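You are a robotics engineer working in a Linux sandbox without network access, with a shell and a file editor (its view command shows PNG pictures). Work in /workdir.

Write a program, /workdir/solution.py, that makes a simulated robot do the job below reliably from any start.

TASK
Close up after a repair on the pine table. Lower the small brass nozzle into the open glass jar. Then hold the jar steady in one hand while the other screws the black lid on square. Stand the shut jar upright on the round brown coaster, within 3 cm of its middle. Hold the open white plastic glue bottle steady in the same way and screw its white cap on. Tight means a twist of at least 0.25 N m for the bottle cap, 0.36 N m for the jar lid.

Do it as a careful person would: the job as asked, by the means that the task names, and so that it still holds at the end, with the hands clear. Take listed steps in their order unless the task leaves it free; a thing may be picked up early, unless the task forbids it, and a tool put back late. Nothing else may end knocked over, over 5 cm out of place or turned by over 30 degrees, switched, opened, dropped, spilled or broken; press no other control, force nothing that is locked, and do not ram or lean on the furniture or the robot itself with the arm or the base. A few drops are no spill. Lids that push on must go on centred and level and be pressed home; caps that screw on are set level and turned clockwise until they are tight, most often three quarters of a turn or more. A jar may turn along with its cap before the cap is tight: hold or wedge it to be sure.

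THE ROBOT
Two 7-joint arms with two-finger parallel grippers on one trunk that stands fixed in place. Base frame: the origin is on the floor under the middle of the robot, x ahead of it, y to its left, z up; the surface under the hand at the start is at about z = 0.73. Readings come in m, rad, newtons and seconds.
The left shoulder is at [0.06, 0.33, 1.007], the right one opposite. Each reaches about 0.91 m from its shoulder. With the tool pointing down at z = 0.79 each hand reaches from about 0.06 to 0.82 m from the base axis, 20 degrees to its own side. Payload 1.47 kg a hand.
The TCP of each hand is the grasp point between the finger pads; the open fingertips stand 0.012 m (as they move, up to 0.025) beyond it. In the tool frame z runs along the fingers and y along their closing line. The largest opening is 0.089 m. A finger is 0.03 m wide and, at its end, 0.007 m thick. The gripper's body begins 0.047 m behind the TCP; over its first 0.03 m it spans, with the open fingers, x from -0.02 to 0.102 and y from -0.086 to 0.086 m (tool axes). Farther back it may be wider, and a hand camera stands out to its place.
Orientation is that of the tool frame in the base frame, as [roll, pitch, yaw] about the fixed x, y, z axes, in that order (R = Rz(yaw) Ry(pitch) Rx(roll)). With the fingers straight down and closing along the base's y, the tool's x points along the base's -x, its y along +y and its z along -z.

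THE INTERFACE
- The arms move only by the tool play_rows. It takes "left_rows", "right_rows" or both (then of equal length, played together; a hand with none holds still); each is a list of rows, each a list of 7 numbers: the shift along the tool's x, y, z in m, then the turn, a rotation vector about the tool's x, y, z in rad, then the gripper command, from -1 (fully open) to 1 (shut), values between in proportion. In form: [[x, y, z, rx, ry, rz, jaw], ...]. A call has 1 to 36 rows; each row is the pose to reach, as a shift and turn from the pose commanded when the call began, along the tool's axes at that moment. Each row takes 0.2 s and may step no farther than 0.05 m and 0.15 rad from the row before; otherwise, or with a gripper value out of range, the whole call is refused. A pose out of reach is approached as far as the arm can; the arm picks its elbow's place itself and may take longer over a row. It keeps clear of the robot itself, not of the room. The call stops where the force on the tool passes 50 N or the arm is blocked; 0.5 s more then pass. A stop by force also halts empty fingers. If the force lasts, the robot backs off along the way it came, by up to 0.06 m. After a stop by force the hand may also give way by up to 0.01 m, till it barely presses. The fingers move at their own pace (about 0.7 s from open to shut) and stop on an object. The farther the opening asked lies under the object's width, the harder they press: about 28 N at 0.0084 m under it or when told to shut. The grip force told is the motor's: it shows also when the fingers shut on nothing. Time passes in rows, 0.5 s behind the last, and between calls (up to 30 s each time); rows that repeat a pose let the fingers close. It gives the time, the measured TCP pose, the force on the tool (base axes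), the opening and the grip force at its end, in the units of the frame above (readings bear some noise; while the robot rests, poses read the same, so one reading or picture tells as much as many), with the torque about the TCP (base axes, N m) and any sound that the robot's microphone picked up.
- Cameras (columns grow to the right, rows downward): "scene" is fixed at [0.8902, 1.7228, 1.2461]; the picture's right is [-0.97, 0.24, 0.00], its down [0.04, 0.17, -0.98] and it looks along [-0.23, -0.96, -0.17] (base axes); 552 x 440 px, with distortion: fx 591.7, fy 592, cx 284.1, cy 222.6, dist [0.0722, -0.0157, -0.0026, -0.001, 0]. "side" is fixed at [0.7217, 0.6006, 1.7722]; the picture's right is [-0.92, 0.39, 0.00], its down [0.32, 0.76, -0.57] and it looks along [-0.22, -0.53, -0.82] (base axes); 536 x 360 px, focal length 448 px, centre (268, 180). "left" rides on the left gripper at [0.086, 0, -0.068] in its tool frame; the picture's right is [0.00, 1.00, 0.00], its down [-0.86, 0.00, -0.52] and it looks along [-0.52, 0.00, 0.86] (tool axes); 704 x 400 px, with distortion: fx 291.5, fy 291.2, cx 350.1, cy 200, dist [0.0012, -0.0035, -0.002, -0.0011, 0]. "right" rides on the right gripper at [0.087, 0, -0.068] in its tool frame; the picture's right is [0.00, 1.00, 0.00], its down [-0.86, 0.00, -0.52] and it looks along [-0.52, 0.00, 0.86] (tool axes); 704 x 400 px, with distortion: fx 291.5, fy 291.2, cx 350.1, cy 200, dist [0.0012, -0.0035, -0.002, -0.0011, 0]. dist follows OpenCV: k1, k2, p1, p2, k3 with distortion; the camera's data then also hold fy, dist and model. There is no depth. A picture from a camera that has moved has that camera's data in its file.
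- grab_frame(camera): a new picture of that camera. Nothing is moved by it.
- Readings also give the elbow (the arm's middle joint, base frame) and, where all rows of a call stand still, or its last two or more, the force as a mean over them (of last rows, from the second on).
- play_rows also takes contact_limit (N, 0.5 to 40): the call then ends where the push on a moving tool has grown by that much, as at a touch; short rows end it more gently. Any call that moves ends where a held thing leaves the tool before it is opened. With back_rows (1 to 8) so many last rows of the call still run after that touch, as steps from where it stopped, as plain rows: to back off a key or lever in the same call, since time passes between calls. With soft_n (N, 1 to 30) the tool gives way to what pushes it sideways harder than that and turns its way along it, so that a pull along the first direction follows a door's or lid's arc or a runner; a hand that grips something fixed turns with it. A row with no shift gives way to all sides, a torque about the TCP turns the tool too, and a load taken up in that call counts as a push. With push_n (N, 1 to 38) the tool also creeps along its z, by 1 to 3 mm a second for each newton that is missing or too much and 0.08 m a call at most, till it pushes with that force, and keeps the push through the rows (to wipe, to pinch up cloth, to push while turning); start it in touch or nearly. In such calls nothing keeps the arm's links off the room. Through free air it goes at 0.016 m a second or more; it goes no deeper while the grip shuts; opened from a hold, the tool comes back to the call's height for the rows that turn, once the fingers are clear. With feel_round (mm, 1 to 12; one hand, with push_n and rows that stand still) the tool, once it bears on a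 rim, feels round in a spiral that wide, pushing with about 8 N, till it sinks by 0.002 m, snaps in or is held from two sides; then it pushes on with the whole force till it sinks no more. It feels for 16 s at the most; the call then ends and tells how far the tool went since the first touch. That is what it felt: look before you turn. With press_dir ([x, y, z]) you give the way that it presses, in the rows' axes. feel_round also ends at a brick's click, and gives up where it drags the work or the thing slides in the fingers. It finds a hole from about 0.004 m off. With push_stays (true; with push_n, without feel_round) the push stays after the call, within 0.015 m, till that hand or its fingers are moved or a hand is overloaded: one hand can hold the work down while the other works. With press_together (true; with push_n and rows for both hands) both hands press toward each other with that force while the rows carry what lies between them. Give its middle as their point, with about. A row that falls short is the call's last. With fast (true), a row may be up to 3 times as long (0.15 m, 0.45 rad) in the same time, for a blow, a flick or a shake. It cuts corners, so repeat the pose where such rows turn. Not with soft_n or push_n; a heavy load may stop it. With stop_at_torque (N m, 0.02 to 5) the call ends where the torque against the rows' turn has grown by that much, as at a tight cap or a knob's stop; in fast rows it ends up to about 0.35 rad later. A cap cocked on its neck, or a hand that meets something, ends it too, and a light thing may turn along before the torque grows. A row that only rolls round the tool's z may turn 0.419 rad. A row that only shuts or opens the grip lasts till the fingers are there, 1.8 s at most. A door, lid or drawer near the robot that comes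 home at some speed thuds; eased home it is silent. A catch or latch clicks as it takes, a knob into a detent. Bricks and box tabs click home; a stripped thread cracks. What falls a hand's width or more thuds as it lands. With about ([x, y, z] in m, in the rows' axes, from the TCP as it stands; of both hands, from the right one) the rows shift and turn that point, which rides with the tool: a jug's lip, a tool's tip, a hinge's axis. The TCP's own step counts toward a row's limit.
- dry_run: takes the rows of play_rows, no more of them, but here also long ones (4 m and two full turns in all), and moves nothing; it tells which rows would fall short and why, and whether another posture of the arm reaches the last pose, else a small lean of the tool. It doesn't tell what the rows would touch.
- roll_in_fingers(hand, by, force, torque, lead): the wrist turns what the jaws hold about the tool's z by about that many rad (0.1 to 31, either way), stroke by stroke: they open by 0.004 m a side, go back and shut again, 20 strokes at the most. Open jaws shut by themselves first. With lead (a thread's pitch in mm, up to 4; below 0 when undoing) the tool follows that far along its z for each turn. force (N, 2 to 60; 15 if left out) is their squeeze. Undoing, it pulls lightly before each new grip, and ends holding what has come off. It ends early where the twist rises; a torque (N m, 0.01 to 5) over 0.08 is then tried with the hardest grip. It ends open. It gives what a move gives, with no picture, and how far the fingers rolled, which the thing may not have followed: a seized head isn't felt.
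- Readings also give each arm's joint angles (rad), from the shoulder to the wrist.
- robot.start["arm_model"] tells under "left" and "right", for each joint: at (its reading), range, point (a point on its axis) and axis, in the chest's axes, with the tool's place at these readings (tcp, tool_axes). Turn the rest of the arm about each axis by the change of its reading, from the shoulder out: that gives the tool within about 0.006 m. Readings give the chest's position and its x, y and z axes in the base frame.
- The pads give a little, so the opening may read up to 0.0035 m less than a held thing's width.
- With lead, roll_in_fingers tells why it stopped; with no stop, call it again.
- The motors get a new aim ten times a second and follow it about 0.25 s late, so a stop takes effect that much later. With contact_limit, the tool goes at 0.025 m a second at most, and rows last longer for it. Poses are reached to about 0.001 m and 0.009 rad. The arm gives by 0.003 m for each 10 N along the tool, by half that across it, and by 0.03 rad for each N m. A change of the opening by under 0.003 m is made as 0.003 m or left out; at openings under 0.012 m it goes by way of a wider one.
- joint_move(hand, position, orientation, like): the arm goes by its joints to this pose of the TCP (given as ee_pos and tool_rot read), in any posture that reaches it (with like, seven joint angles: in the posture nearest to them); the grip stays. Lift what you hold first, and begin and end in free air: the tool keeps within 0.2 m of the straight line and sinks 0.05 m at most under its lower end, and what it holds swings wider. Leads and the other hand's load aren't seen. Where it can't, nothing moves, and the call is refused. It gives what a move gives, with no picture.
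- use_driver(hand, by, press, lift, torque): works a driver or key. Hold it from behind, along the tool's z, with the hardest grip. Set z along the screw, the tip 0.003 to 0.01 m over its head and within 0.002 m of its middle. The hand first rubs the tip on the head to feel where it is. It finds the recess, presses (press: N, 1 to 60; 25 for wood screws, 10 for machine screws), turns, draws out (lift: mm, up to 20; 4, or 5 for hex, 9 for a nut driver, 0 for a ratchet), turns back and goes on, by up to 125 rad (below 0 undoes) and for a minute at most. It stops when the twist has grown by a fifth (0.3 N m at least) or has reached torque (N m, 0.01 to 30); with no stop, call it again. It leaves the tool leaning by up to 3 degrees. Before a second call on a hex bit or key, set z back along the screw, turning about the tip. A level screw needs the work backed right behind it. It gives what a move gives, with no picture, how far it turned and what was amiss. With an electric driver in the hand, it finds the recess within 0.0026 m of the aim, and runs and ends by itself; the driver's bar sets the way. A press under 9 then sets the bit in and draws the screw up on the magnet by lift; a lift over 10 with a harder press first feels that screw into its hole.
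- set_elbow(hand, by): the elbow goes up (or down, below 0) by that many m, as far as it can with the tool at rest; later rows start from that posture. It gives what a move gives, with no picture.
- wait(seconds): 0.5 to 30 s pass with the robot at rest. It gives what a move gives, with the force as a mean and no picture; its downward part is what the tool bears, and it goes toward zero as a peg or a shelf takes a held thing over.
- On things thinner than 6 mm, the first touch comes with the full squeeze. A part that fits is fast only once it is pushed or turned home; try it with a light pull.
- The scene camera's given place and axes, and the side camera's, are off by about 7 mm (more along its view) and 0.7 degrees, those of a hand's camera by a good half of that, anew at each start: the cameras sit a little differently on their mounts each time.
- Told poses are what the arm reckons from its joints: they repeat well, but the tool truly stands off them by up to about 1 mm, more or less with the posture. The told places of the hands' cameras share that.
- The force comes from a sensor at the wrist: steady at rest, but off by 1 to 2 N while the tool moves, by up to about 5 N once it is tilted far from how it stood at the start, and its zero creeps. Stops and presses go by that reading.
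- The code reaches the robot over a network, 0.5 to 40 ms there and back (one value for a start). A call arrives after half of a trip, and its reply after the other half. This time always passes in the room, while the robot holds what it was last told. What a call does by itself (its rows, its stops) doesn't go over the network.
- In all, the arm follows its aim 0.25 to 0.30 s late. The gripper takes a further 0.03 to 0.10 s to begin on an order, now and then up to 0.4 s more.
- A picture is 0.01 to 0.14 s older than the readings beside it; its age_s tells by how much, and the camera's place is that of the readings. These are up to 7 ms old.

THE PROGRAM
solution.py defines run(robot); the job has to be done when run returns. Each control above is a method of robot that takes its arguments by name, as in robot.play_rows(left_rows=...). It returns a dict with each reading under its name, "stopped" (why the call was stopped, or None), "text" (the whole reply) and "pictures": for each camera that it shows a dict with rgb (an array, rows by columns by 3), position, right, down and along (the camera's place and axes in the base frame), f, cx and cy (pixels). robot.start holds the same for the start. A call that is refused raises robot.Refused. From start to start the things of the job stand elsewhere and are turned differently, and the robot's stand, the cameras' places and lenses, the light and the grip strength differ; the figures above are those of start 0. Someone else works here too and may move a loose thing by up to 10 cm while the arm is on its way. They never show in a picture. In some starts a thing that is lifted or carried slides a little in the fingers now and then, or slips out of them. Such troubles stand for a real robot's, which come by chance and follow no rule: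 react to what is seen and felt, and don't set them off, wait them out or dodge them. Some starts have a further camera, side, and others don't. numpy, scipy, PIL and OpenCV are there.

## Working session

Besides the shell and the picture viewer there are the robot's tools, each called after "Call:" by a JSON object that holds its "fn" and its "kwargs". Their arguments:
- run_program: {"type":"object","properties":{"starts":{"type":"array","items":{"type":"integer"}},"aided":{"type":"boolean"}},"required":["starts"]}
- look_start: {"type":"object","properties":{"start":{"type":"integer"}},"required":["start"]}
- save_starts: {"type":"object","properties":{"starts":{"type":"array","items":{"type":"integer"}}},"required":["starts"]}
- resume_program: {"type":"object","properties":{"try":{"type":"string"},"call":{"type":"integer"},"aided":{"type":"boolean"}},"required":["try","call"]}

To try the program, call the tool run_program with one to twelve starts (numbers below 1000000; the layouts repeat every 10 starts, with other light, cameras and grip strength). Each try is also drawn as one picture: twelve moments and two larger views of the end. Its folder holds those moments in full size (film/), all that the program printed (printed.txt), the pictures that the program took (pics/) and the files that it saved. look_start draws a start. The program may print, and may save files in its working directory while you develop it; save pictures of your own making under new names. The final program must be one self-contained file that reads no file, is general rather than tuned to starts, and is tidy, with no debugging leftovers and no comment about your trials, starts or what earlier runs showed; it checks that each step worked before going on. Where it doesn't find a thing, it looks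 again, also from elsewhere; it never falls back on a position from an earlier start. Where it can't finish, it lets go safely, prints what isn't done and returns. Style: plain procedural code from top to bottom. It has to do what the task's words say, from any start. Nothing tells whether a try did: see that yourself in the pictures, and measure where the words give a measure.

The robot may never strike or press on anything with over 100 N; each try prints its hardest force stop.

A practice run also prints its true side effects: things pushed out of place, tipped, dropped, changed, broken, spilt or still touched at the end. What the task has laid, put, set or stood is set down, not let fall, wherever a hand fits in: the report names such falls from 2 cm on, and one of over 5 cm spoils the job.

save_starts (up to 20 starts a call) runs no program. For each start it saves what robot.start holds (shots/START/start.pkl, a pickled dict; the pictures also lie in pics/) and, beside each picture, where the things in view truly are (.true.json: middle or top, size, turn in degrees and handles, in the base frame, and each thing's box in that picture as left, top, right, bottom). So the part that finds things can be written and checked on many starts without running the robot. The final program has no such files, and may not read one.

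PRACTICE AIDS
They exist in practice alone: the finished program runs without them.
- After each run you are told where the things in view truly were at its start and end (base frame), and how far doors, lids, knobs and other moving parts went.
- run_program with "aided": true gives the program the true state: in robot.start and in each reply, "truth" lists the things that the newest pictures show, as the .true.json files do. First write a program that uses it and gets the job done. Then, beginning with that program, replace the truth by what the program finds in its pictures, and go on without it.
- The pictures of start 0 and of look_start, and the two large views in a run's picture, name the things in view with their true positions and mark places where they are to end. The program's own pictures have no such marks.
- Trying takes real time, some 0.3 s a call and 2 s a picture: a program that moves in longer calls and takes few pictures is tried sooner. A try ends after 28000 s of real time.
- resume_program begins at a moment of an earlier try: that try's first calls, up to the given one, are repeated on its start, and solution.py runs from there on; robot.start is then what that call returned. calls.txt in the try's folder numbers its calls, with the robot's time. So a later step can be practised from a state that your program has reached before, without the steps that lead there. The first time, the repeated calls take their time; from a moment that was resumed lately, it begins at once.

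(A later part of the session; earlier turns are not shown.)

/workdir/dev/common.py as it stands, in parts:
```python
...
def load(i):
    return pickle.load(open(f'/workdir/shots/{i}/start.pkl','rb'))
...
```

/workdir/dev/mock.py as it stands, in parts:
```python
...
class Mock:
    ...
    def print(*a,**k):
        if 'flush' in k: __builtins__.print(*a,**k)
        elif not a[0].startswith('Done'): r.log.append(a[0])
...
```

```bash
cd /workdir; cat dev/v0.py dev/v2.py dev/v5.py dev/v6.py dev/sheet.py dev/zoom.py; ls runs/012_start2 runs/012_start2/pics | head -80; cat shots/2/pics/*left.true.json | head -c 3000
```

```text
import sys,time,glob,pickle; sys.path.insert(0,'/workdir/dev')
from common import load,truth
for f in sorted(glob.glob('/workdir/src/[1-8]*.py')): exec(compile(open(f).read(),f,'exec'))
np.set_printoptions(precision=4,suppress=True,linewidth=200)
LAP={0:(.705,-.037),1:(.655,-.037),2:(.655,-.037),3:(.605,-.087),4:(.655,-.037),5:(.605,-.037),6:(.655,-.037),7:(.705,-.037),8:(.655,-.037),9:(.705,-.087)}
S0=load(0)
def fake(now):
    return SimpleNamespace(now=now,arms={h:make_arm(S0,h) for h in HANDS},loads=dict.fromkeys(HANDS,NO_LOAD),eyes={h:SimpleNamespace(error=np.zeros(6)) for h in HANDS},things={})
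def shots(run):
    f=glob.glob(f'/workdir/runs/{run}_*/shots.pkl')[0]; return pickle.load(open(f,'rb')),int(f.split('start')[1].split('/')[0])
def draw(im,view,found,col=(0,255,0)):
    for part in EDGES[found.kind]:
        p,n=outline(part,found.turn,found.foot+part.points.mean(0)-view.place)
        for u,v,d in zip(*pixels(view,found.foot+p)):
            if d>0.01: cv2.circle(im,(int(round(u)),int(round(v))),1,col,-1)
def picture_of(view,pic):
    im=pic['rgb'][:,:,::-1].copy(); m=np.isnan(view.planes[0]); im[m]=im[m]//2+(60,0,60); c=np.zeros((400,704,3),'u1'); h,w=im.shape[:2]; c[:min(h,400),:min(w,704)]=im[:400,:704]; return c
def sheet(t,n,sc=1):
    t=list(t)
    while len(t)%n: t.append(t[0]*0)
    im=np.vstack([np.hstack(t[k:k+n]) for k in range(0,len(t),n)]); cv2.imwrite('/workdir/dev/a.png',cv2.resize(im,None,fx=sc,fy=sc,interpolation=cv2.INTER_AREA))
exec(open('/workdir/dev/v0.py').read())
ORDER=['bottle','jar','lid','coaster','cap','nozzle']
def true_room(cell,i):
    s=load(i%20); c=fake(s); find_room(c,[make_view(c,k,p) for k,p in s['pictures'].items() if k!='scene']); cell.room=c.room
def view_of(cell,s):
    cell.now=s['state']; return make_view(cell,s['cam'],s['pic'])
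if __name__=='__main__':
  for run in sys.argv[1:]:
    sh,i=shots(run); cell=fake(None); true_room(cell,i); cell.loose=list(ORDER)
    views=[view_of(cell,s) for s in sh[:9]]; T=sh[0]['truth']; t0=time.process_time()
    print('room',find_room(cell,views[:3]),cell.room.table[0][:2]-LAP[i%10]-(-.055,.02),cell.room.laptop[0][:2]-LAP[i%10])
    for n in ORDER:
        t1=time.process_time(); f=find(cell,views[:3],n,cell.room.table[0],0.45)
        if f: cell.things[n]=f
        print(run,n,f and (f.kind,(f.foot[:2]-T[n]['centre'][:2])*1000,round(f.score,2),round(f.share,2)),round(time.process_time()-t1,1))
    t0=time.process_time(); sg,res=calibrate(cell,views); print('calib',round(time.process_time()-t0,1),{h:cell.eyes[h].error*1000 for h in HANDS})
    names=list(cell.things)
    for (v,k,p),r in zip(sg,res[12+2*len(names):].reshape(-1,2)): print('  ',[id(x) for x in views].index(id(v)),names[k],(r*3).round(1),end=';')
    print(); print({n:((t.foot[:2]-T[n]['centre'][:2])*1000).round(1) for n,t in cell.things.items()})
# true score against best false score, per single view
exec(open('/workdir/dev/v2.py').read().split("if __name__")[0])
import os
ORDER=['lid','bottle','jar','coaster','cap','nozzle']
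def cases():
    for i in range(int(os.environ.get('N',20))):
        s=load(i); cell=fake(s); true_room(cell,i); T={**truth(i%10),**truth(i%10+10)}
        for h in HANDS: yield f's{i}{h[0]}',cell,make_view(cell,h,s['pictures'][h]),T,None
    for run in RUNS:
        sh,i=shots(run); cell=fake(None); true_room(cell,i)
        for k,s in enumerate(sh):
            if s['cam'] in HANDS and (k<11 or s['tag']!='survey' or run>'011'):
                yield f'{run}:{k}',cell,view_of(cell,s),s['truth'],s
RUNS=os.environ.get('RUNS','012,011').split(',')
CASES=list(cases()); _footing=footing
def stats(name,false=True):
    global footing
    tr,fa=[],[]
    for tag,cell,v,T,s in CASES:
        if name not in T or abs(T[name]['foot_top_z'][0]-.73)>.003 or T[name]['tilt']>5: continue
        if name in VESSELS and VESSELS[name].closure in T and T[VESSELS[name].closure]['centre'][2]>0.78 and VESSELS[name].closure not in s['held'].values(): continue
        if s and s['tag']!=name and any(s['held'].values()): continue
        c=on_table(T[name]['centre'])
        cell.things={n:SimpleNamespace(kind=n,foot=on_table(T[n]['centre'])) for n in ORDER[:ORDER.index(name)] if n in T and abs(T[n]['foot_top_z'][0]-.73)<.003}
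        f=find(cell,[v],[name],c,0.016)
        if f.share>0.75: tr.append((round(f.score,2),tag))
        if false:
            footing=lambda cell,p:np.minimum(_footing(cell,p),np.linalg.norm(p-c,axis=-1)-(0.1 if name in('coaster','bottle') else 0.045))
            g=find(cell,[v],[name],cell.room.table[0],0.45); footing=_footing
            fa.append((round(g.score,2),round(g.share,1),tag,g.foot[:2].round(2).tolist()))
    tr.sort(); fa.sort(reverse=True)
    print(name,len(tr),'true median',np.median([t[0] for t in tr]),'low',[(float(a),b) for a,b in tr[:6]])
    if false: print('    false',[(float(a),float(b),c,d) for a,b,c,d in fa[:6]],flush=True)
exec(sys.argv[1])
exec(open('/workdir/dev/v5.py').read().replace('exec(sys.argv[1])',''))
def show(name,tags,n=6,kind=None,size=250):
    t=[]; kind=kind or name
    for tag in tags:
        _,cell,v,T,s=next(c for c in CASES if c[0]==tag); v=uncluttered(v,kind); c=on_table(T[name]['centre'])
        f=sharpen([v],next(best_places([v],kind,c,0.016,0.003,TURNS.get(kind,[0]),0.003)),0.003)
        top=f.foot+{'bottle':.09}.get(name,level_of(kind))*UP; u,w,z=pixels(v,top); h=291/z*{'coaster':.09,'nozzle':.035,'cap':.035,'bottle':.08}.get(name,.05); H=size/2; sc=H/h
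        pic=s['pic'] if s else load(int(tag[1:-1]))['pictures'][v.camera]
        lens=np.array([[v.focal[0],0,v.middle[0]],[0,v.focal[1],v.middle[1]],[0,0,1]]); rgb=cv2.undistort(pic['rgb'],lens,np.array(pic['dist'],float))[:,:,::-1].copy()
        m=np.isnan(v.planes[0]); rgb[m]=rgb[m]//2+(40,0,40)
        im=cv2.warpAffine(rgb,np.array([[sc,0,H-sc*u],[0,sc,H-sc*w]]),(size,size),flags=cv2.INTER_CUBIC)
        for part in EDGES[kind]:
            p,_=outline(part,f.turn,f.foot+part.points.mean(0)-v.place)
            for a,b,d in zip(*pixels(v,f.foot+p)): cv2.circle(im,(int(round(H+sc*(a-u))),int(round(H+sc*(b-w)))),1,(0,255,0),-1)
        cv2.putText(im,f'{tag} {f.score:.2f} {f.share:.2f}',(4,14),0,.45,(0,255,255),1); t.append(im)
    sheet(t,n)
exec(sys.argv[1])
import sys,pickle,cv2,numpy as np
run,idx=sys.argv[1],sys.argv[2]; cols=int(sys.argv[3]) if len(sys.argv)>3 else 3; sc=float(sys.argv[4]) if len(sys.argv)>4 else 0.75
sh=pickle.load(open(f'/workdir/runs/{run}/shots.pkl','rb'))
idx=range(len(sh)) if idx=='all' else [int(v) for v in idx.split(',')]
t=[]
for i in idx:
    im=sh[i]['pic']['rgb'][:,:,::-1]; c=np.zeros((400,704,3),'u1'); h,w=im.shape[:2]; c[:min(h,400),:min(w,704)]=im[:400,:704]
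    c=cv2.resize(c,None,fx=sc,fy=sc,interpolation=cv2.INTER_AREA); cv2.putText(c,f"{i} {sh[i]['cam'][0]} {sh[i]['tag']}",(4,16),0,.55,(0,255,255),1); t.append(c)
while len(t)%cols: t.append(t[0]*0)
cv2.imwrite('/workdir/dev/a.png',np.vstack([np.hstack(t[k:k+cols]) for k in range(0,len(t),cols)]))
import pickle,sys,cv2,numpy as np
sys.path.insert(0,'/workdir/dev')
from common import *
t=[]
for spec in sys.argv[2:]:
    run,i,name=spec.split(':')[:3]
    s=pickle.load(open(glob.glob(f'/workdir/runs/{run}_*/shots.pkl')[0],'rb'))[int(i)]; c=np.array(s['truth'][name]['centre'])
    c[2]+={'jar':.03,'bottle':.05}.get(name,0)
    (u,v),z=project(s['pic'],c); h=int(291/z*{'coaster':.09,'nozzle':.035,'cap':.035}.get(name,.055))
    im=cv2.getRectSubPix(s['pic']['rgb'],(2*h,2*h),(u,v))[:,:,::-1]
    im=cv2.resize(im,(300,300),interpolation=cv2.INTER_CUBIC); im=((im/255.)**.75*255).astype('u1'); cv2.putText(im,spec,(4,16),0,.5,(0,255,255),1); t.append(im)
n=int(sys.argv[1])
while len(t)%n: t.append(t[0]*0)
cv2.imwrite('/workdir/dev/a.png',np.vstack([np.hstack(t[k:k+n]) for k in range(0,len(t),n)]))
runs/012_start2:
calls.txt
film
film.png
pics
printed.txt
shots.pkl
solution.py

runs/012_start2/pics:
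000_left.json
000_left.png
000_right.json
000_right.png
000_scene.json
000_scene.png
000_side.json
000_side.png
002_left.json
002_left.png
006_right.json
006_right.png
010_right.json
010_right.png
013_left.json
013_left.png
016_left.json
016_left.png
018_left.json
018_left.png
023_right.json
023_right.png
026_right.json
026_right.png
028_right.json
028_right.png
032_right.json
032_right.png
036_right.json
036_right.png
055_right.json
055_right.png
058_right.json
058_right.png
077_right.json
077_right.png
081_right.json
081_right.png
099_left.json
099_left.png
103_left.json
103_left.png
115_left.json
115_left.png
166_right.json
166_right.png
170_right.json
170_right.png
203_left.json
203_left.png
209_left.json
209_left.png
212_left.json
212_left.png
224_right.json
224_right.png
227_right.json
227_right.png
241_right.json
241_right.png
{"time_s": 0.0, "things": [{"name": "spray nozzle", "centre": [0.522, -0.328, 0.751], "size": [0.021, 0.024, 0.042], "yaw": 75.0, "tilt": 0, "foot_top_z": [0.73, 0.772], "box": [-15, 156, 28, 179]}, {"name": "jar of fittings", "centre": [0.35, -0.053, 0.779], "size": [0.066, 0.066, 0.098], "yaw": 160.0, "tilt": 0, "foot_top_z": [0.73, 0.828], "box": [77, -8, 198, 61]}, {"name": "coaster", "centre": [0.774, -0.378, 0.734], "size": [0.1, 0.1, 0.008], "yaw": -144.0, "tilt": 0, "foot_top_z": [0.73, 0.738], "box": [29, 259, 110, 313]}, {"name": "wood glue bottle", "centre": [0.414, 0.219, 0.799], "size": [0.052, 0.052, 0.138], "yaw": -18.0, "tilt": 0, "foot_top_z": [0.73, 0.868], "box": [384, 58, 453, 128]}, {"name": "jar lid", "centre": [0.34, 0.065, 0.737], "size": [0.056, 0.056, 0.015], "yaw": -90.0, "tilt": 0, "foot_top_z": [0.73, 0.745], "box": [243, -8, 298, 40]}, {"name": "bottle cap", "centre": [0.34, 0.265, 0.738], "size": [0.037, 0.037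, 0.016], "yaw": -90.0, "tilt": 0, "foot_top_z": [0.73, 0.746], "box": [436, -7, 474, 30]}, {"name": "laptop z key", "centre": [0.645, 0.088, 0.747], "handles": [[0.645, 0.088, 0.748]], "moves": "slides", "axis": [0.0, 0.0, -1.0], "now": -0.0, "shut_open": [0.0, 0.002], "box": [307, 232, 318, 241]}, {"name": "laptop x key", "centre": [0.645, 0.069, 0.747], "handles": [[0.645, 0.069, 0.748]], "moves": "slides", "axis": [0.0, 0.0, -1.0], "now": -0.0, "shut_open": [0.0, 0.002], "box": [295, 233, 306, 241]}, {"name": "laptop c key", "centre": [0.645, 0.05, 0.747], "handles": [[0.645, 0.05, 0.748]], "moves": "slides", "axis": [0.0, 0.0, -1.0], "now": -0.0, "shut_open": [0.0, 0.002], "box": [283, 233, 294, 241]}, {"name": "laptop a key", "centre": [0.664, 0.093, 0.747], "handles": [[0.664, 0.093, 0.748]], "moves": "slides", "axis": [0.0, 0.0, -1.0], "now": -0.0, "shut_open": [0.0, 0.002], "box": [311, 242, 322, 249]}, {"name": "laptop s key", "centre": [0.664, 0.074, 0.747], "handles": [[0.664, 0.074, 0.748]], "moves": "slides", "axis": [0.0, 0.0, -1.0], "now": -0.0, "shut_open": [0.0, 0.002], "box": [299, 242, 310, 250]}, {"name": "laptop v key", "centre": [0.646, 0.031, 0.747], "handles": [[0.646, 0.031, 0.748]], "moves": "slides", "axis": [0.0, 0.0, -1.0], "now": -0.0, "shut_open": [0.0, 0.002], "box": [272, 233, 283, 242]}, {"name": "laptop space bar", "centre": [0.627, 0.002, 0.747], "handles": [[0.627, 0.002, 0.748]], "moves": "slides", "axis": [0.0, 0.0, -1.0], "now": -0.0, "shut_open": [0.0, 0.002], "box": [224, 223, 289, 232]}, {"name": "laptop d key", "centre": [0.664, 0.055, 0.747], "handles": [[0.664, 0.055, 0.748]], "moves": "slides", "axis": [0.0, 0.0, -1.0], "now": -0.0, "shut_open": [0.0, 0.002], "box": [288, 242, 298, 250]}, {"name": "laptop b key", "centre":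 [0.646, 0.012, 0.747], "handles": [[0.646, 0.012, 0.748]], "moves": "slides", "axis": [0.0, 0.0, -1.0], "now": -0.0, "shut_open": [0.0, 0.002], "box": [259, 233, 271, 242]}, {"name": "laptop q key", "centre": [0.683, 0.098, 0.747], "handles": [[
```

```bash
cd /workdir; grep -v " jm " runs/012_start2/printed.txt | cut -c1-190 | head -150
```

```text
[37] survey  ->  cpu 3.0
[37]  nozzle_options nozzle -> 80 cpu 1.6
[48]  touch_down right -> -0.0003 cpu 0.0 p=[0.5217, -0.328, 0.8267] F=[-0.5, -0.2, 0.0] Tz=0.0 o=0.0436 
[51] reach nozzle nozzle_options ->  cpu 1.7
[55]   touch_down right -> -0.0005 cpu 0.0 p=[0.5225, -0.3277, 0.7765] F=[-0.5, -0.3, 0.1] Tz=0.0 o=0.0436 
[58]   squeeze right nozzle ->  cpu 0.0 p=[0.5214, -0.3277, 0.778] F=[-0.4, -0.4, 0.0] Tz=-0.01 o=0.0158 
[58]  grasp nozzle ->  cpu 0.0 p=[0.5214, -0.3277, 0.778] F=[-0.4, -0.4, 0.0] Tz=-0.01 o=0.0158 
[59] take nozzle ->  cpu 0.0 p=[0.5219, -0.3282, 0.827] F=[-0.2, -0.1, 0.0] Tz=0.0 o=0.0158 
[68]  touch_down right -> -0.0002 cpu 0.0 p=[0.3504, -0.0528, 0.8948] F=[-0.2, -0.4, 0.0] Tz=0.0 o=0.0158 
[71] reach jar mouth_options right ->  cpu 1.0 p=[0.3505, -0.0528, 0.8946] F=[-0.7, -0.1, -0.2] Tz=0.0 o=0.0158 
[75] touch_down right -> -0.0003 cpu 0.0 p=[0.3501, -0.0533, 0.8467] F=[-0.5, 0.0, 0.1] Tz=0.0 o=0.0158 
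[76] let_go right -> 0.0205 cpu 0.0 p=[0.35, -0.0533, 0.8463] F=[-0.8, -0.4, -0.4] Tz=0.01 o=0.0205 
[80] back_out  ->  cpu 0.0 p=[0.3511, -0.0535, 0.9297] F=[-0.4, -0.2, 0.6] Tz=-0.01 o=0.0 
Done: lower the nozzle into the jar.
[82]  hold_options jar -> 3 cpu 8.0
[100]  touch_down right -> 0.0001 cpu 0.0 p=[0.3578, -0.0547, 0.8298] F=[0.0, 0.1, -0.5] Tz=0.04 o=0.0875 
[102] reach jar hold_options ->  cpu 8.2
[105]  touch_down right -> 0.0 cpu 0.0 p=[0.3573, -0.0549, 0.7897] F=[0.3, -0.3, -0.2] Tz=0.01 o=0.0875 
[108]  squeeze right jar ->  cpu 0.0 p=[0.3569, -0.0552, 0.7896] F=[-0.2, -0.4, 0.3] Tz=-0.01 o=0.0652 
[108] grasp jar ->  cpu 0.0 p=[0.3569, -0.0552, 0.7896] F=[-0.2, -0.4, 0.3] Tz=-0.01 o=0.0652 
[125]  touch_down left -> -0.0 cpu 0.0 p=[0.34, 0.0649, 0.8036] F=[0.0, 0.0, 0.0] Tz=0.01 o=0.0781 
[126] reach lid pick_options left ->  cpu 1.9 p=[0.3402, 0.0649, 0.8039] F=[-0.1, -0.1, 0.0] Tz=0.0 o=0.0781 
[130]   touch_down left -> -0.0001 cpu 0.0 p=[0.3399, 0.0649, 0.7535] F=[0.1, -0.2, -0.1] Tz=0.01 o=0.0781 
[133]   squeeze left lid ->  cpu 0.0 p=[0.3397, 0.0649, 0.7536] F=[-0.1, -0.1, 0.0] Tz=0.01 o=0.0554 
[133]  grasp lid ->  cpu 0.0 p=[0.3397, 0.0649, 0.7536] F=[-0.1, -0.1, 0.0] Tz=0.01 o=0.0554 
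[134] take lid ->  cpu 0.0 p=[0.3395, 0.0653, 0.8046] F=[0.0, -0.1, 0.0] Tz=0.0 o=0.0554 
[143] reach jar turn_options left ->  cpu 1.3 p=[0.3497, -0.0528, 0.8577] F=[0.1, 0.0, 0.0] Tz=0.0 o=0.0554 
[146]  touch_down left -> 0.0004 cpu 0.0 p=[0.3502, -0.0531, 0.843] F=[-0.1, 0.3, 0.9] Tz=0.0 o=0.0554 stopped in row 7 (left hand): the force on the tool changed by as much
[146] set_on jar ->  cpu 0.0 p=[0.3502, -0.0531, 0.843] F=[-0.1, 0.3, 0.9] Tz=0.0 o=0.0554 stopped in row 7 (left hand): the force on the tool changed by as much
[147]   let_go left -> 0.0659 cpu 0.0 p=[0.3501, -0.0529, 0.8429] F=[-0.1, -0.2, 0.1] Tz=0.01 o=0.0659 
[152]   squeeze left lid ->  cpu 0.0 p=[0.3507, -0.0529, 0.8425] F=[0.1, 0.5, 0.2] Tz=0.01 o=0.0562 
[152]  regrip lid -> 0.0 cpu 0.0 p=[0.3507, -0.0529, 0.8425] F=[0.1, 0.5, 0.2] Tz=0.01 o=0.0562 
[156]      turn 1.91 {'push_n': 4, 'stop_at_torque': 0.14} z=0.8411 yaw=1.761 F=[0.2, -2.5, 2.3] Tz=0.04 dq=[-0.01  0.2   0.09 -0.02 -0.15  0.16 -1.83] 
[158]   let_go left -> 0.0659 cpu 0.0 p=[0.3502, -0.0528, 0.8396] F=[0.0, -0.1, 0.0] Tz=0.01 o=0.0659 
[161]      turn -1.90 {} z=0.8422 yaw=-2.618 F=[0.0, -0.1, -0.1] Tz=-0.01 dq=[ 0.02 -0.27 -0.13  0.02  0.21 -0.21  1.8 ] 
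[164]   squeeze left lid ->  cpu 0.0 p=[0.3508, -0.0525, 0.8428] F=[0.0, -0.5, 0.2] Tz=0.0 o=0.0562 
[164]  regrip lid -> 0.0 cpu 0.0 p=[0.3508, -0.0525, 0.8428] F=[0.0, -0.5, 0.2] Tz=0.0 o=0.0562 
[169]      turn 1.91 {'push_n': 4, 'stop_at_torque': 0.14} z=0.8417 yaw=1.759 F=[-0.6, -2.3, 4.3] Tz=0.06 dq=[-0.02  0.23  0.11 -0.02 -0.18  0.18 -1.81] 
[172]   let_go left -> 0.0659 cpu 0.0 p=[0.3503, -0.0537, 0.8417] F=[-0.1, -0.1, -0.1] Tz=0.01 o=0.0659 
[175]      turn -1.91 {} z=0.8399 yaw=-2.62 F=[0.0, 0.1, 0.1] Tz=0.0 dq=[ 0.03 -0.28 -0.15  0.02  0.23 -0.22  1.78] 
[177]   squeeze left lid ->  cpu 0.0 p=[0.3503, -0.0532, 0.8425] F=[0.0, 0.3, 0.1] Tz=0.0 o=0.0554 
[177]  regrip lid -> 0.0 cpu 0.0 p=[0.3503, -0.0532, 0.8425] F=[0.0, 0.3, 0.1] Tz=0.0 o=0.0554 
[179]      turn 1.91 {'push_n': 4, 'stop_at_torque': 0.14} z=0.8422 yaw=-3.11 F=[0.0, -0.4, 0.2] Tz=-0.13 dq=[-0.01  0.07  0.04 -0.01 -0.06  0.05 -0.46] stopped in row 5 (left hand): the tor
[180]      turn 0.05 {} z=0.8422 yaw=3.13 F=[-0.2, 0.0, 0.0] Tz=0.23 dq=[-0.    0.01  0.    0.   -0.    0.   -0.04] 
[181]      turn 0.05 {} z=0.8421 yaw=3.086 F=[-0.2, 0.0, 0.4] Tz=0.27 dq=[ 0.    0.01  0.    0.   -0.01  0.   -0.04] 
[182]      turn 0.05 {} z=0.8421 yaw=3.039 F=[-0.6, 0.5, 0.5] Tz=0.36 dq=[-0.    0.01  0.   -0.   -0.01  0.01 -0.04] 
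[183]      turn 0.05 {} z=0.8421 yaw=2.99 F=[-0.5, 0.1, 0.0] Tz=0.44 dq=[ 0.    0.01  0.   -0.   -0.01  0.   -0.04] 
[184]      turn 0.05 {} z=0.842 yaw=2.941 F=[-0.5, 0.0, 0.0] Tz=0.49 dq=[-0.    0.01  0.    0.   -0.01  0.01 -0.05] 
[184] screw jar -> 4.5346 cpu 0.1 p=[0.3509, -0.0532, 0.842] F=[-0.5, 0.0, 0.0] Tz=0.49 o=0.0554 
[185] let_go left -> 0.0655 cpu 0.0 p=[0.3507, -0.0532, 0.8421] F=[0.0, -0.1, -0.1] Tz=0.01 o=0.0655 
[187]      turn -0.74 {} z=0.8575 yaw=-2.618 F=[0.0, -0.2, -0.1] Tz=0.01 dq=[ 0.   -0.15 -0.03  0.    0.14 -0.07  0.67] 
[188] back_out  ->  cpu 0.0 p=[0.3504, -0.0528, 0.9183] F=[0.0, -0.3, 0.5] Tz=0.0 o=0.0655 
[195] let_go right -> 0.0878 cpu 0.0 p=[0.3573, -0.0554, 0.79] F=[-0.3, -0.3, -0.2] Tz=-0.03 o=0.0878 
[197] back_out  ->  cpu 0.0 p=[0.3958, -0.0653, 0.8796] F=[-0.9, -0.2, 0.1] Tz=-0.03 o=0.0878 
Done: screw the lid on the jar.
[197]  shifting_options jar  coaster -> 1 cpu 1.4
[214]  touch_down right -> 0.0003 cpu 0.0 p=[0.3486, -0.0452, 0.83] F=[-1.6, -0.5, 0.0] Tz=0.31 o=0.0878 
[217] reach jar shifting_options  coaster ->  cpu 1.6
[220]   touch_down right -> 0.0002 cpu 0.0 p=[0.3485, -0.0448, 0.7899] F=[-1.4, -0.3, 0.3] Tz=0.27 o=0.0878 
[224]   squeeze right jar ->  cpu 0.0 p=[0.3482, -0.0459, 0.7895] F=[-1.2, 0.2, -0.1] Tz=0.27 o=0.0652 
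[224]  grasp jar ->  cpu 0.0 p=[0.3482, -0.0459, 0.7895] F=[-1.2, 0.2, -0.1] Tz=0.27 o=0.0652 
[225] take jar ->  cpu 0.0 p=[0.3495, -0.0452, 0.8291] F=[-1.5, -0.4, -3.8] Tz=0.27 o=0.0652 
[237]  touch_down right -> -0.0003 cpu 0.0 p=[0.7695, -0.3728, 0.7974] F=[-1.8, -1.1, -0.7] Tz=0.31 o=0.0652 stopped in row 8 (right hand): the force on the tool changed by as muc
[238]  let_go right -> 0.0767 cpu 0.0 p=[0.7682, -0.3726, 0.7974] F=[-1.5, -0.5, -0.3] Tz=0.24 o=0.0767 
[238] set_down jar ->  cpu 0.0 p=[0.7682, -0.3726, 0.7974] F=[-1.5, -0.5, -0.3] Tz=0.24 o=0.0767 
[241] back_out  ->  cpu 0.0 p=[0.7689, -0.3713, 0.9078] F=[-1.5, -0.4, -0.5] Tz=0.23 o=0.0767 
Done: stand the jar on the coaster.
[247]  hold_options bottle -> 4 cpu 14.9
   moved jar [ 0.774 -0.378  0.738] [ 0.775 -0.378  0.73 ]
[268]  hold_options bottle -> 4 cpu 10.5
[287]  touch_down left -> 0.0004 cpu 0.0 p=[0.4196, 0.2239, 0.8511] F=[0.2, 0.1, -0.8] Tz=-0.04 o=0.0734 
[290] reach bottle hold_options ->  cpu 25.7
[293]  touch_down left -> 0.0003 cpu 0.0 p=[0.4197, 0.2245, 0.811] F=[0.2, 0.2, -1.0] Tz=-0.02 o=0.0734 
[295]  squeeze left bottle ->  cpu 0.0 p=[0.4198, 0.2246, 0.8109] F=[0.2, 0.3, -0.9] Tz=-0.03 o=0.0493 
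[295] grasp bottle ->  cpu 0.0 p=[0.4198, 0.2246, 0.8109] F=[0.2, 0.3, -0.9] Tz=-0.03 o=0.0493 
[308]  touch_down right -> 0.0008 cpu 0.0 p=[0.3406, 0.2653, 0.807] F=[-0.5, -0.7, 0.5] Tz=0.0 o=0.0587 
[311] reach cap pick_options right ->  cpu 0.7 p=[0.3393, 0.2644, 0.806] F=[-0.7, -0.5, 0.5] Tz=0.0 o=0.0587 
[315]   touch_down right -> -0.0001 cpu 0.0 p=[0.3399, 0.2652, 0.7561] F=[-0.7, -0.7, 0.7] Tz=0.0 o=0.0587 
[317]   squeeze right cap ->  cpu 0.0 p=[0.3398, 0.2653, 0.7563] F=[-0.4, -0.4, 0.6] Tz=0.0 o=0.0367 
[317]  grasp cap ->  cpu 0.0 p=[0.3398, 0.2653, 0.7563] F=[-0.4, -0.4, 0.6] Tz=0.0 o=0.0367 
[318] take cap ->  cpu 0.0 p=[0.3405, 0.2645, 0.8061] F=[-0.6, -0.6, 0.8] Tz=0.0 o=0.0367 
[329] reach bottle turn_options right ->  cpu 1.3 p=[0.4136, 0.2187, 0.9002] F=[-0.9, -0.6, 0.6] Tz=0.0 o=0.0367 
[332]  touch_down right -> -0.0004 cpu 0.0 p=[0.4143, 0.2193, 0.8848] F=[-0.4, -0.6, 0.7] Tz=0.01 o=0.0367 stopped in row 8 (right hand): the force on the tool changed by as muc
[332] set_on bottle ->  cpu 0.0 p=[0.4143, 0.2193, 0.8848] F=[-0.4, -0.6, 0.7] Tz=0.01 o=0.0367 stopped in row 8 (right hand): the force on the tool changed by as muc
[333]   let_go right -> 0.0468 cpu 0.0 p=[0.4143, 0.2194, 0.8848] F=[-0.2, -0.2, 0.4] Tz=0.0 o=0.0468 
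[335]   squeeze right cap ->  cpu 0.0 p=[0.4143, 0.2194, 0.8848] F=[-0.4, -0.1, 0.7] Tz=0.0 o=0.0367 
[335]  regrip cap -> 0.0 cpu 0.0 p=[0.4143, 0.2194, 0.8848] F=[-0.4, -0.1, 0.7] Tz=0.0 o=0.0367 
[339]      turn 2.10 {'push_n': 4, 'stop_at_torque': 0.14} z=0.8833 yaw=-0.527 F=[-1.5, -1.6, 3.7] Tz=0.04 dq=[ 0.23  0.   -0.35  0.    0.25 -0.    1.97] 
[341]   let_go right -> 0.0468 cpu 0.0 p=[0.4144, 0.219, 0.8815] F=[-1.0, -0.3, 0.5] Tz=0.0 o=0.0468 
[344]      turn -2.10 {} z=0.8845 yaw=1.571 F=[-0.3, -0.2, 0.6] Tz=0.0 dq=[-0.26 -0.    0.39  0.   -0.29  0.   -1.95] 
[348]   squeeze right cap ->  cpu 0.0 p=[0.4144, 0.2193, 0.8854] F=[-0.4, -0.6, 1.1] Tz=-0.03 o=0.0364 
[348]  regrip cap -> 0.0 cpu 0.0 p=[0.4144, 0.2193, 0.8854] F=[-0.4, -0.6, 1.1] Tz=-0.03 o=0.0364 
[352]      turn 2.10 {'push_n': 4, 'stop_at_torque': 0.14} z=0.884 yaw=-0.527 F=[-0.3, -0.9, 3.3] Tz=0.03 dq=[ 0.24 -0.01 -0.36  0.01  0.25 -0.02  1.97] 
[353]   let_go right -> 0.0464 cpu 0.0 p=[0.414, 0.2191, 0.8822] F=[-0.3, -0.5, 0.7] Tz=0.0 o=0.0464 
[356]      turn -2.10 {} z=0.8846 yaw=1.575 F=[-0.3, -0.4, 0.6] Tz=0.0 dq=[-0.25  0.01  0.38 -0.01 -0.29  0.02 -1.95] 
[360]   squeeze right cap ->  cpu 0.0 p=[0.414, 0.2183, 0.8855] F=[-0.1, -0.3, 0.6] Tz=-0.01 o=0.0364 
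[360]  regrip cap -> -0.01 cpu 0.0 p=[0.414, 0.2183, 0.8855] F=[-0.1, -0.3, 0.6] Tz=-0.01 o=0.0364 
[362]      turn 2.10 {'push_n': 4, 'stop_at_torque': 0.14} z=0.8854 yaw=1.396 F=[0.5, -0.9, 1.3] Tz=-0.21 dq=[ 0.02  0.   -0.03 -0.01  0.02  0.    0.17] stopped in row 3 (right hand): the to
[362]      turn 0.05 {} z=0.8854 yaw=1.363 F=[-0.1, -0.9, 0.4] Tz=0.21 dq=[ 0.    0.   -0.01  0.    0.01  0.    0.03] 
[363]      turn 0.05 {} z=0.8854 yaw=1.316 F=[-0.3, -0.7, 0.4] Tz=0.25 dq=[ 0.01 -0.   -0.01  0.    0.01  0.    0.04] 
[364]      turn 0.05 {} z=0.8854 yaw=1.267 F=[-0.4, -0.8, 0.7] Tz=0.3 dq=[ 0.01  0.   -0.01  0.    0.01  0.    0.04] 
[365]      turn 0.05 {} z=0.8853 yaw=1.217 F=[-0.2, -1.1, 0.5] Tz=0.36 dq=[ 0.01 -0.   -0.01  0.    0.    0.    0.05] 
[365] screw bottle -> 4.5494 cpu 0.1 p=[0.4132, 0.2189, 0.8853] F=[-0.2, -1.1, 0.5] Tz=0.36 o=0.0364 
[366] let_go right -> 0.0464 cpu 0.0 p=[0.4144, 0.219, 0.8856] F=[-0.4, -0.5, 0.4] Tz=0.0 o=0.0464 
[368]      turn -0.36 {} z=0.9007 yaw=1.571 F=[-0.5, -0.5, 1.0] Tz=-0.01 dq=[-0.05 -0.01  0.07 -0.03 -0.04  0.04 -0.34] 
[369] back_out  ->  cpu 0.0 p=[0.4128, 0.2196, 0.9594] F=[-0.5, -0.1, 0.3] Tz=-0.01 o=0.0464 
[374] let_go left -> 0.0734 cpu 0.0 p=[0.4197, 0.2254, 0.8111] F=[0.1, 0.2, -1.0] Tz=-0.02 o=0.0734 
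[376] back_out  ->  cpu 0.0 p=[0.4484, 0.253, 0.9008] F=[0.0, 0.2, -1.0] Tz=0.0 o=0.0734 
Done: screw the cap on the bottle.
{'nozzle': ([0.78, -0.394, 0.763], 138.0, 0), 'jar': ([0.775, -0.378, 0.787], -171.0, 0), 'coaster': ([0.774, -0.378, 0.734], -144.0, 0), 'bottle': ([0.414, 0.219, 0.799], -18.0, 0), 'lid': 
```

```bash
cd /workdir; python dev/sheet.py 012_start2 all 4 0.62; python - <<'E'
import json
d=json.load(open('/workdir/runs/012_start2/pics/000_side.json')); print(d)
d=json.load(open('/workdir/runs/012_start2/pics/002_left.json')); print(d)
E
```

```text
{'position': [0.2864, -0.3175, 1.9101], 'right': [0.6925, -0.7214, 0.0], 'down': [-0.7011, -0.673, -0.2359], 'along': [0.1702, 0.1633, -0.9718], 'f': 494.5, 'cx': 268.0, 'cy': 180.0, 'age_s': 0.094}
{'position': [0.4197, 0.1832, 1.1503], 'right': [-0.8686, 0.4953, -0.0025], 'down': [0.4953, 0.8686, -0.0012], 'along': [0.0015, -0.0022, -1.0], 'f': 291.5, 'cx': 350.1, 'cy': 200.0, 'fy': 291.2, 'dist': [0.0012, -0.0035, -0.002, -0.0011, 0], 'model': 'radial', 'age_s': 0.1}
```

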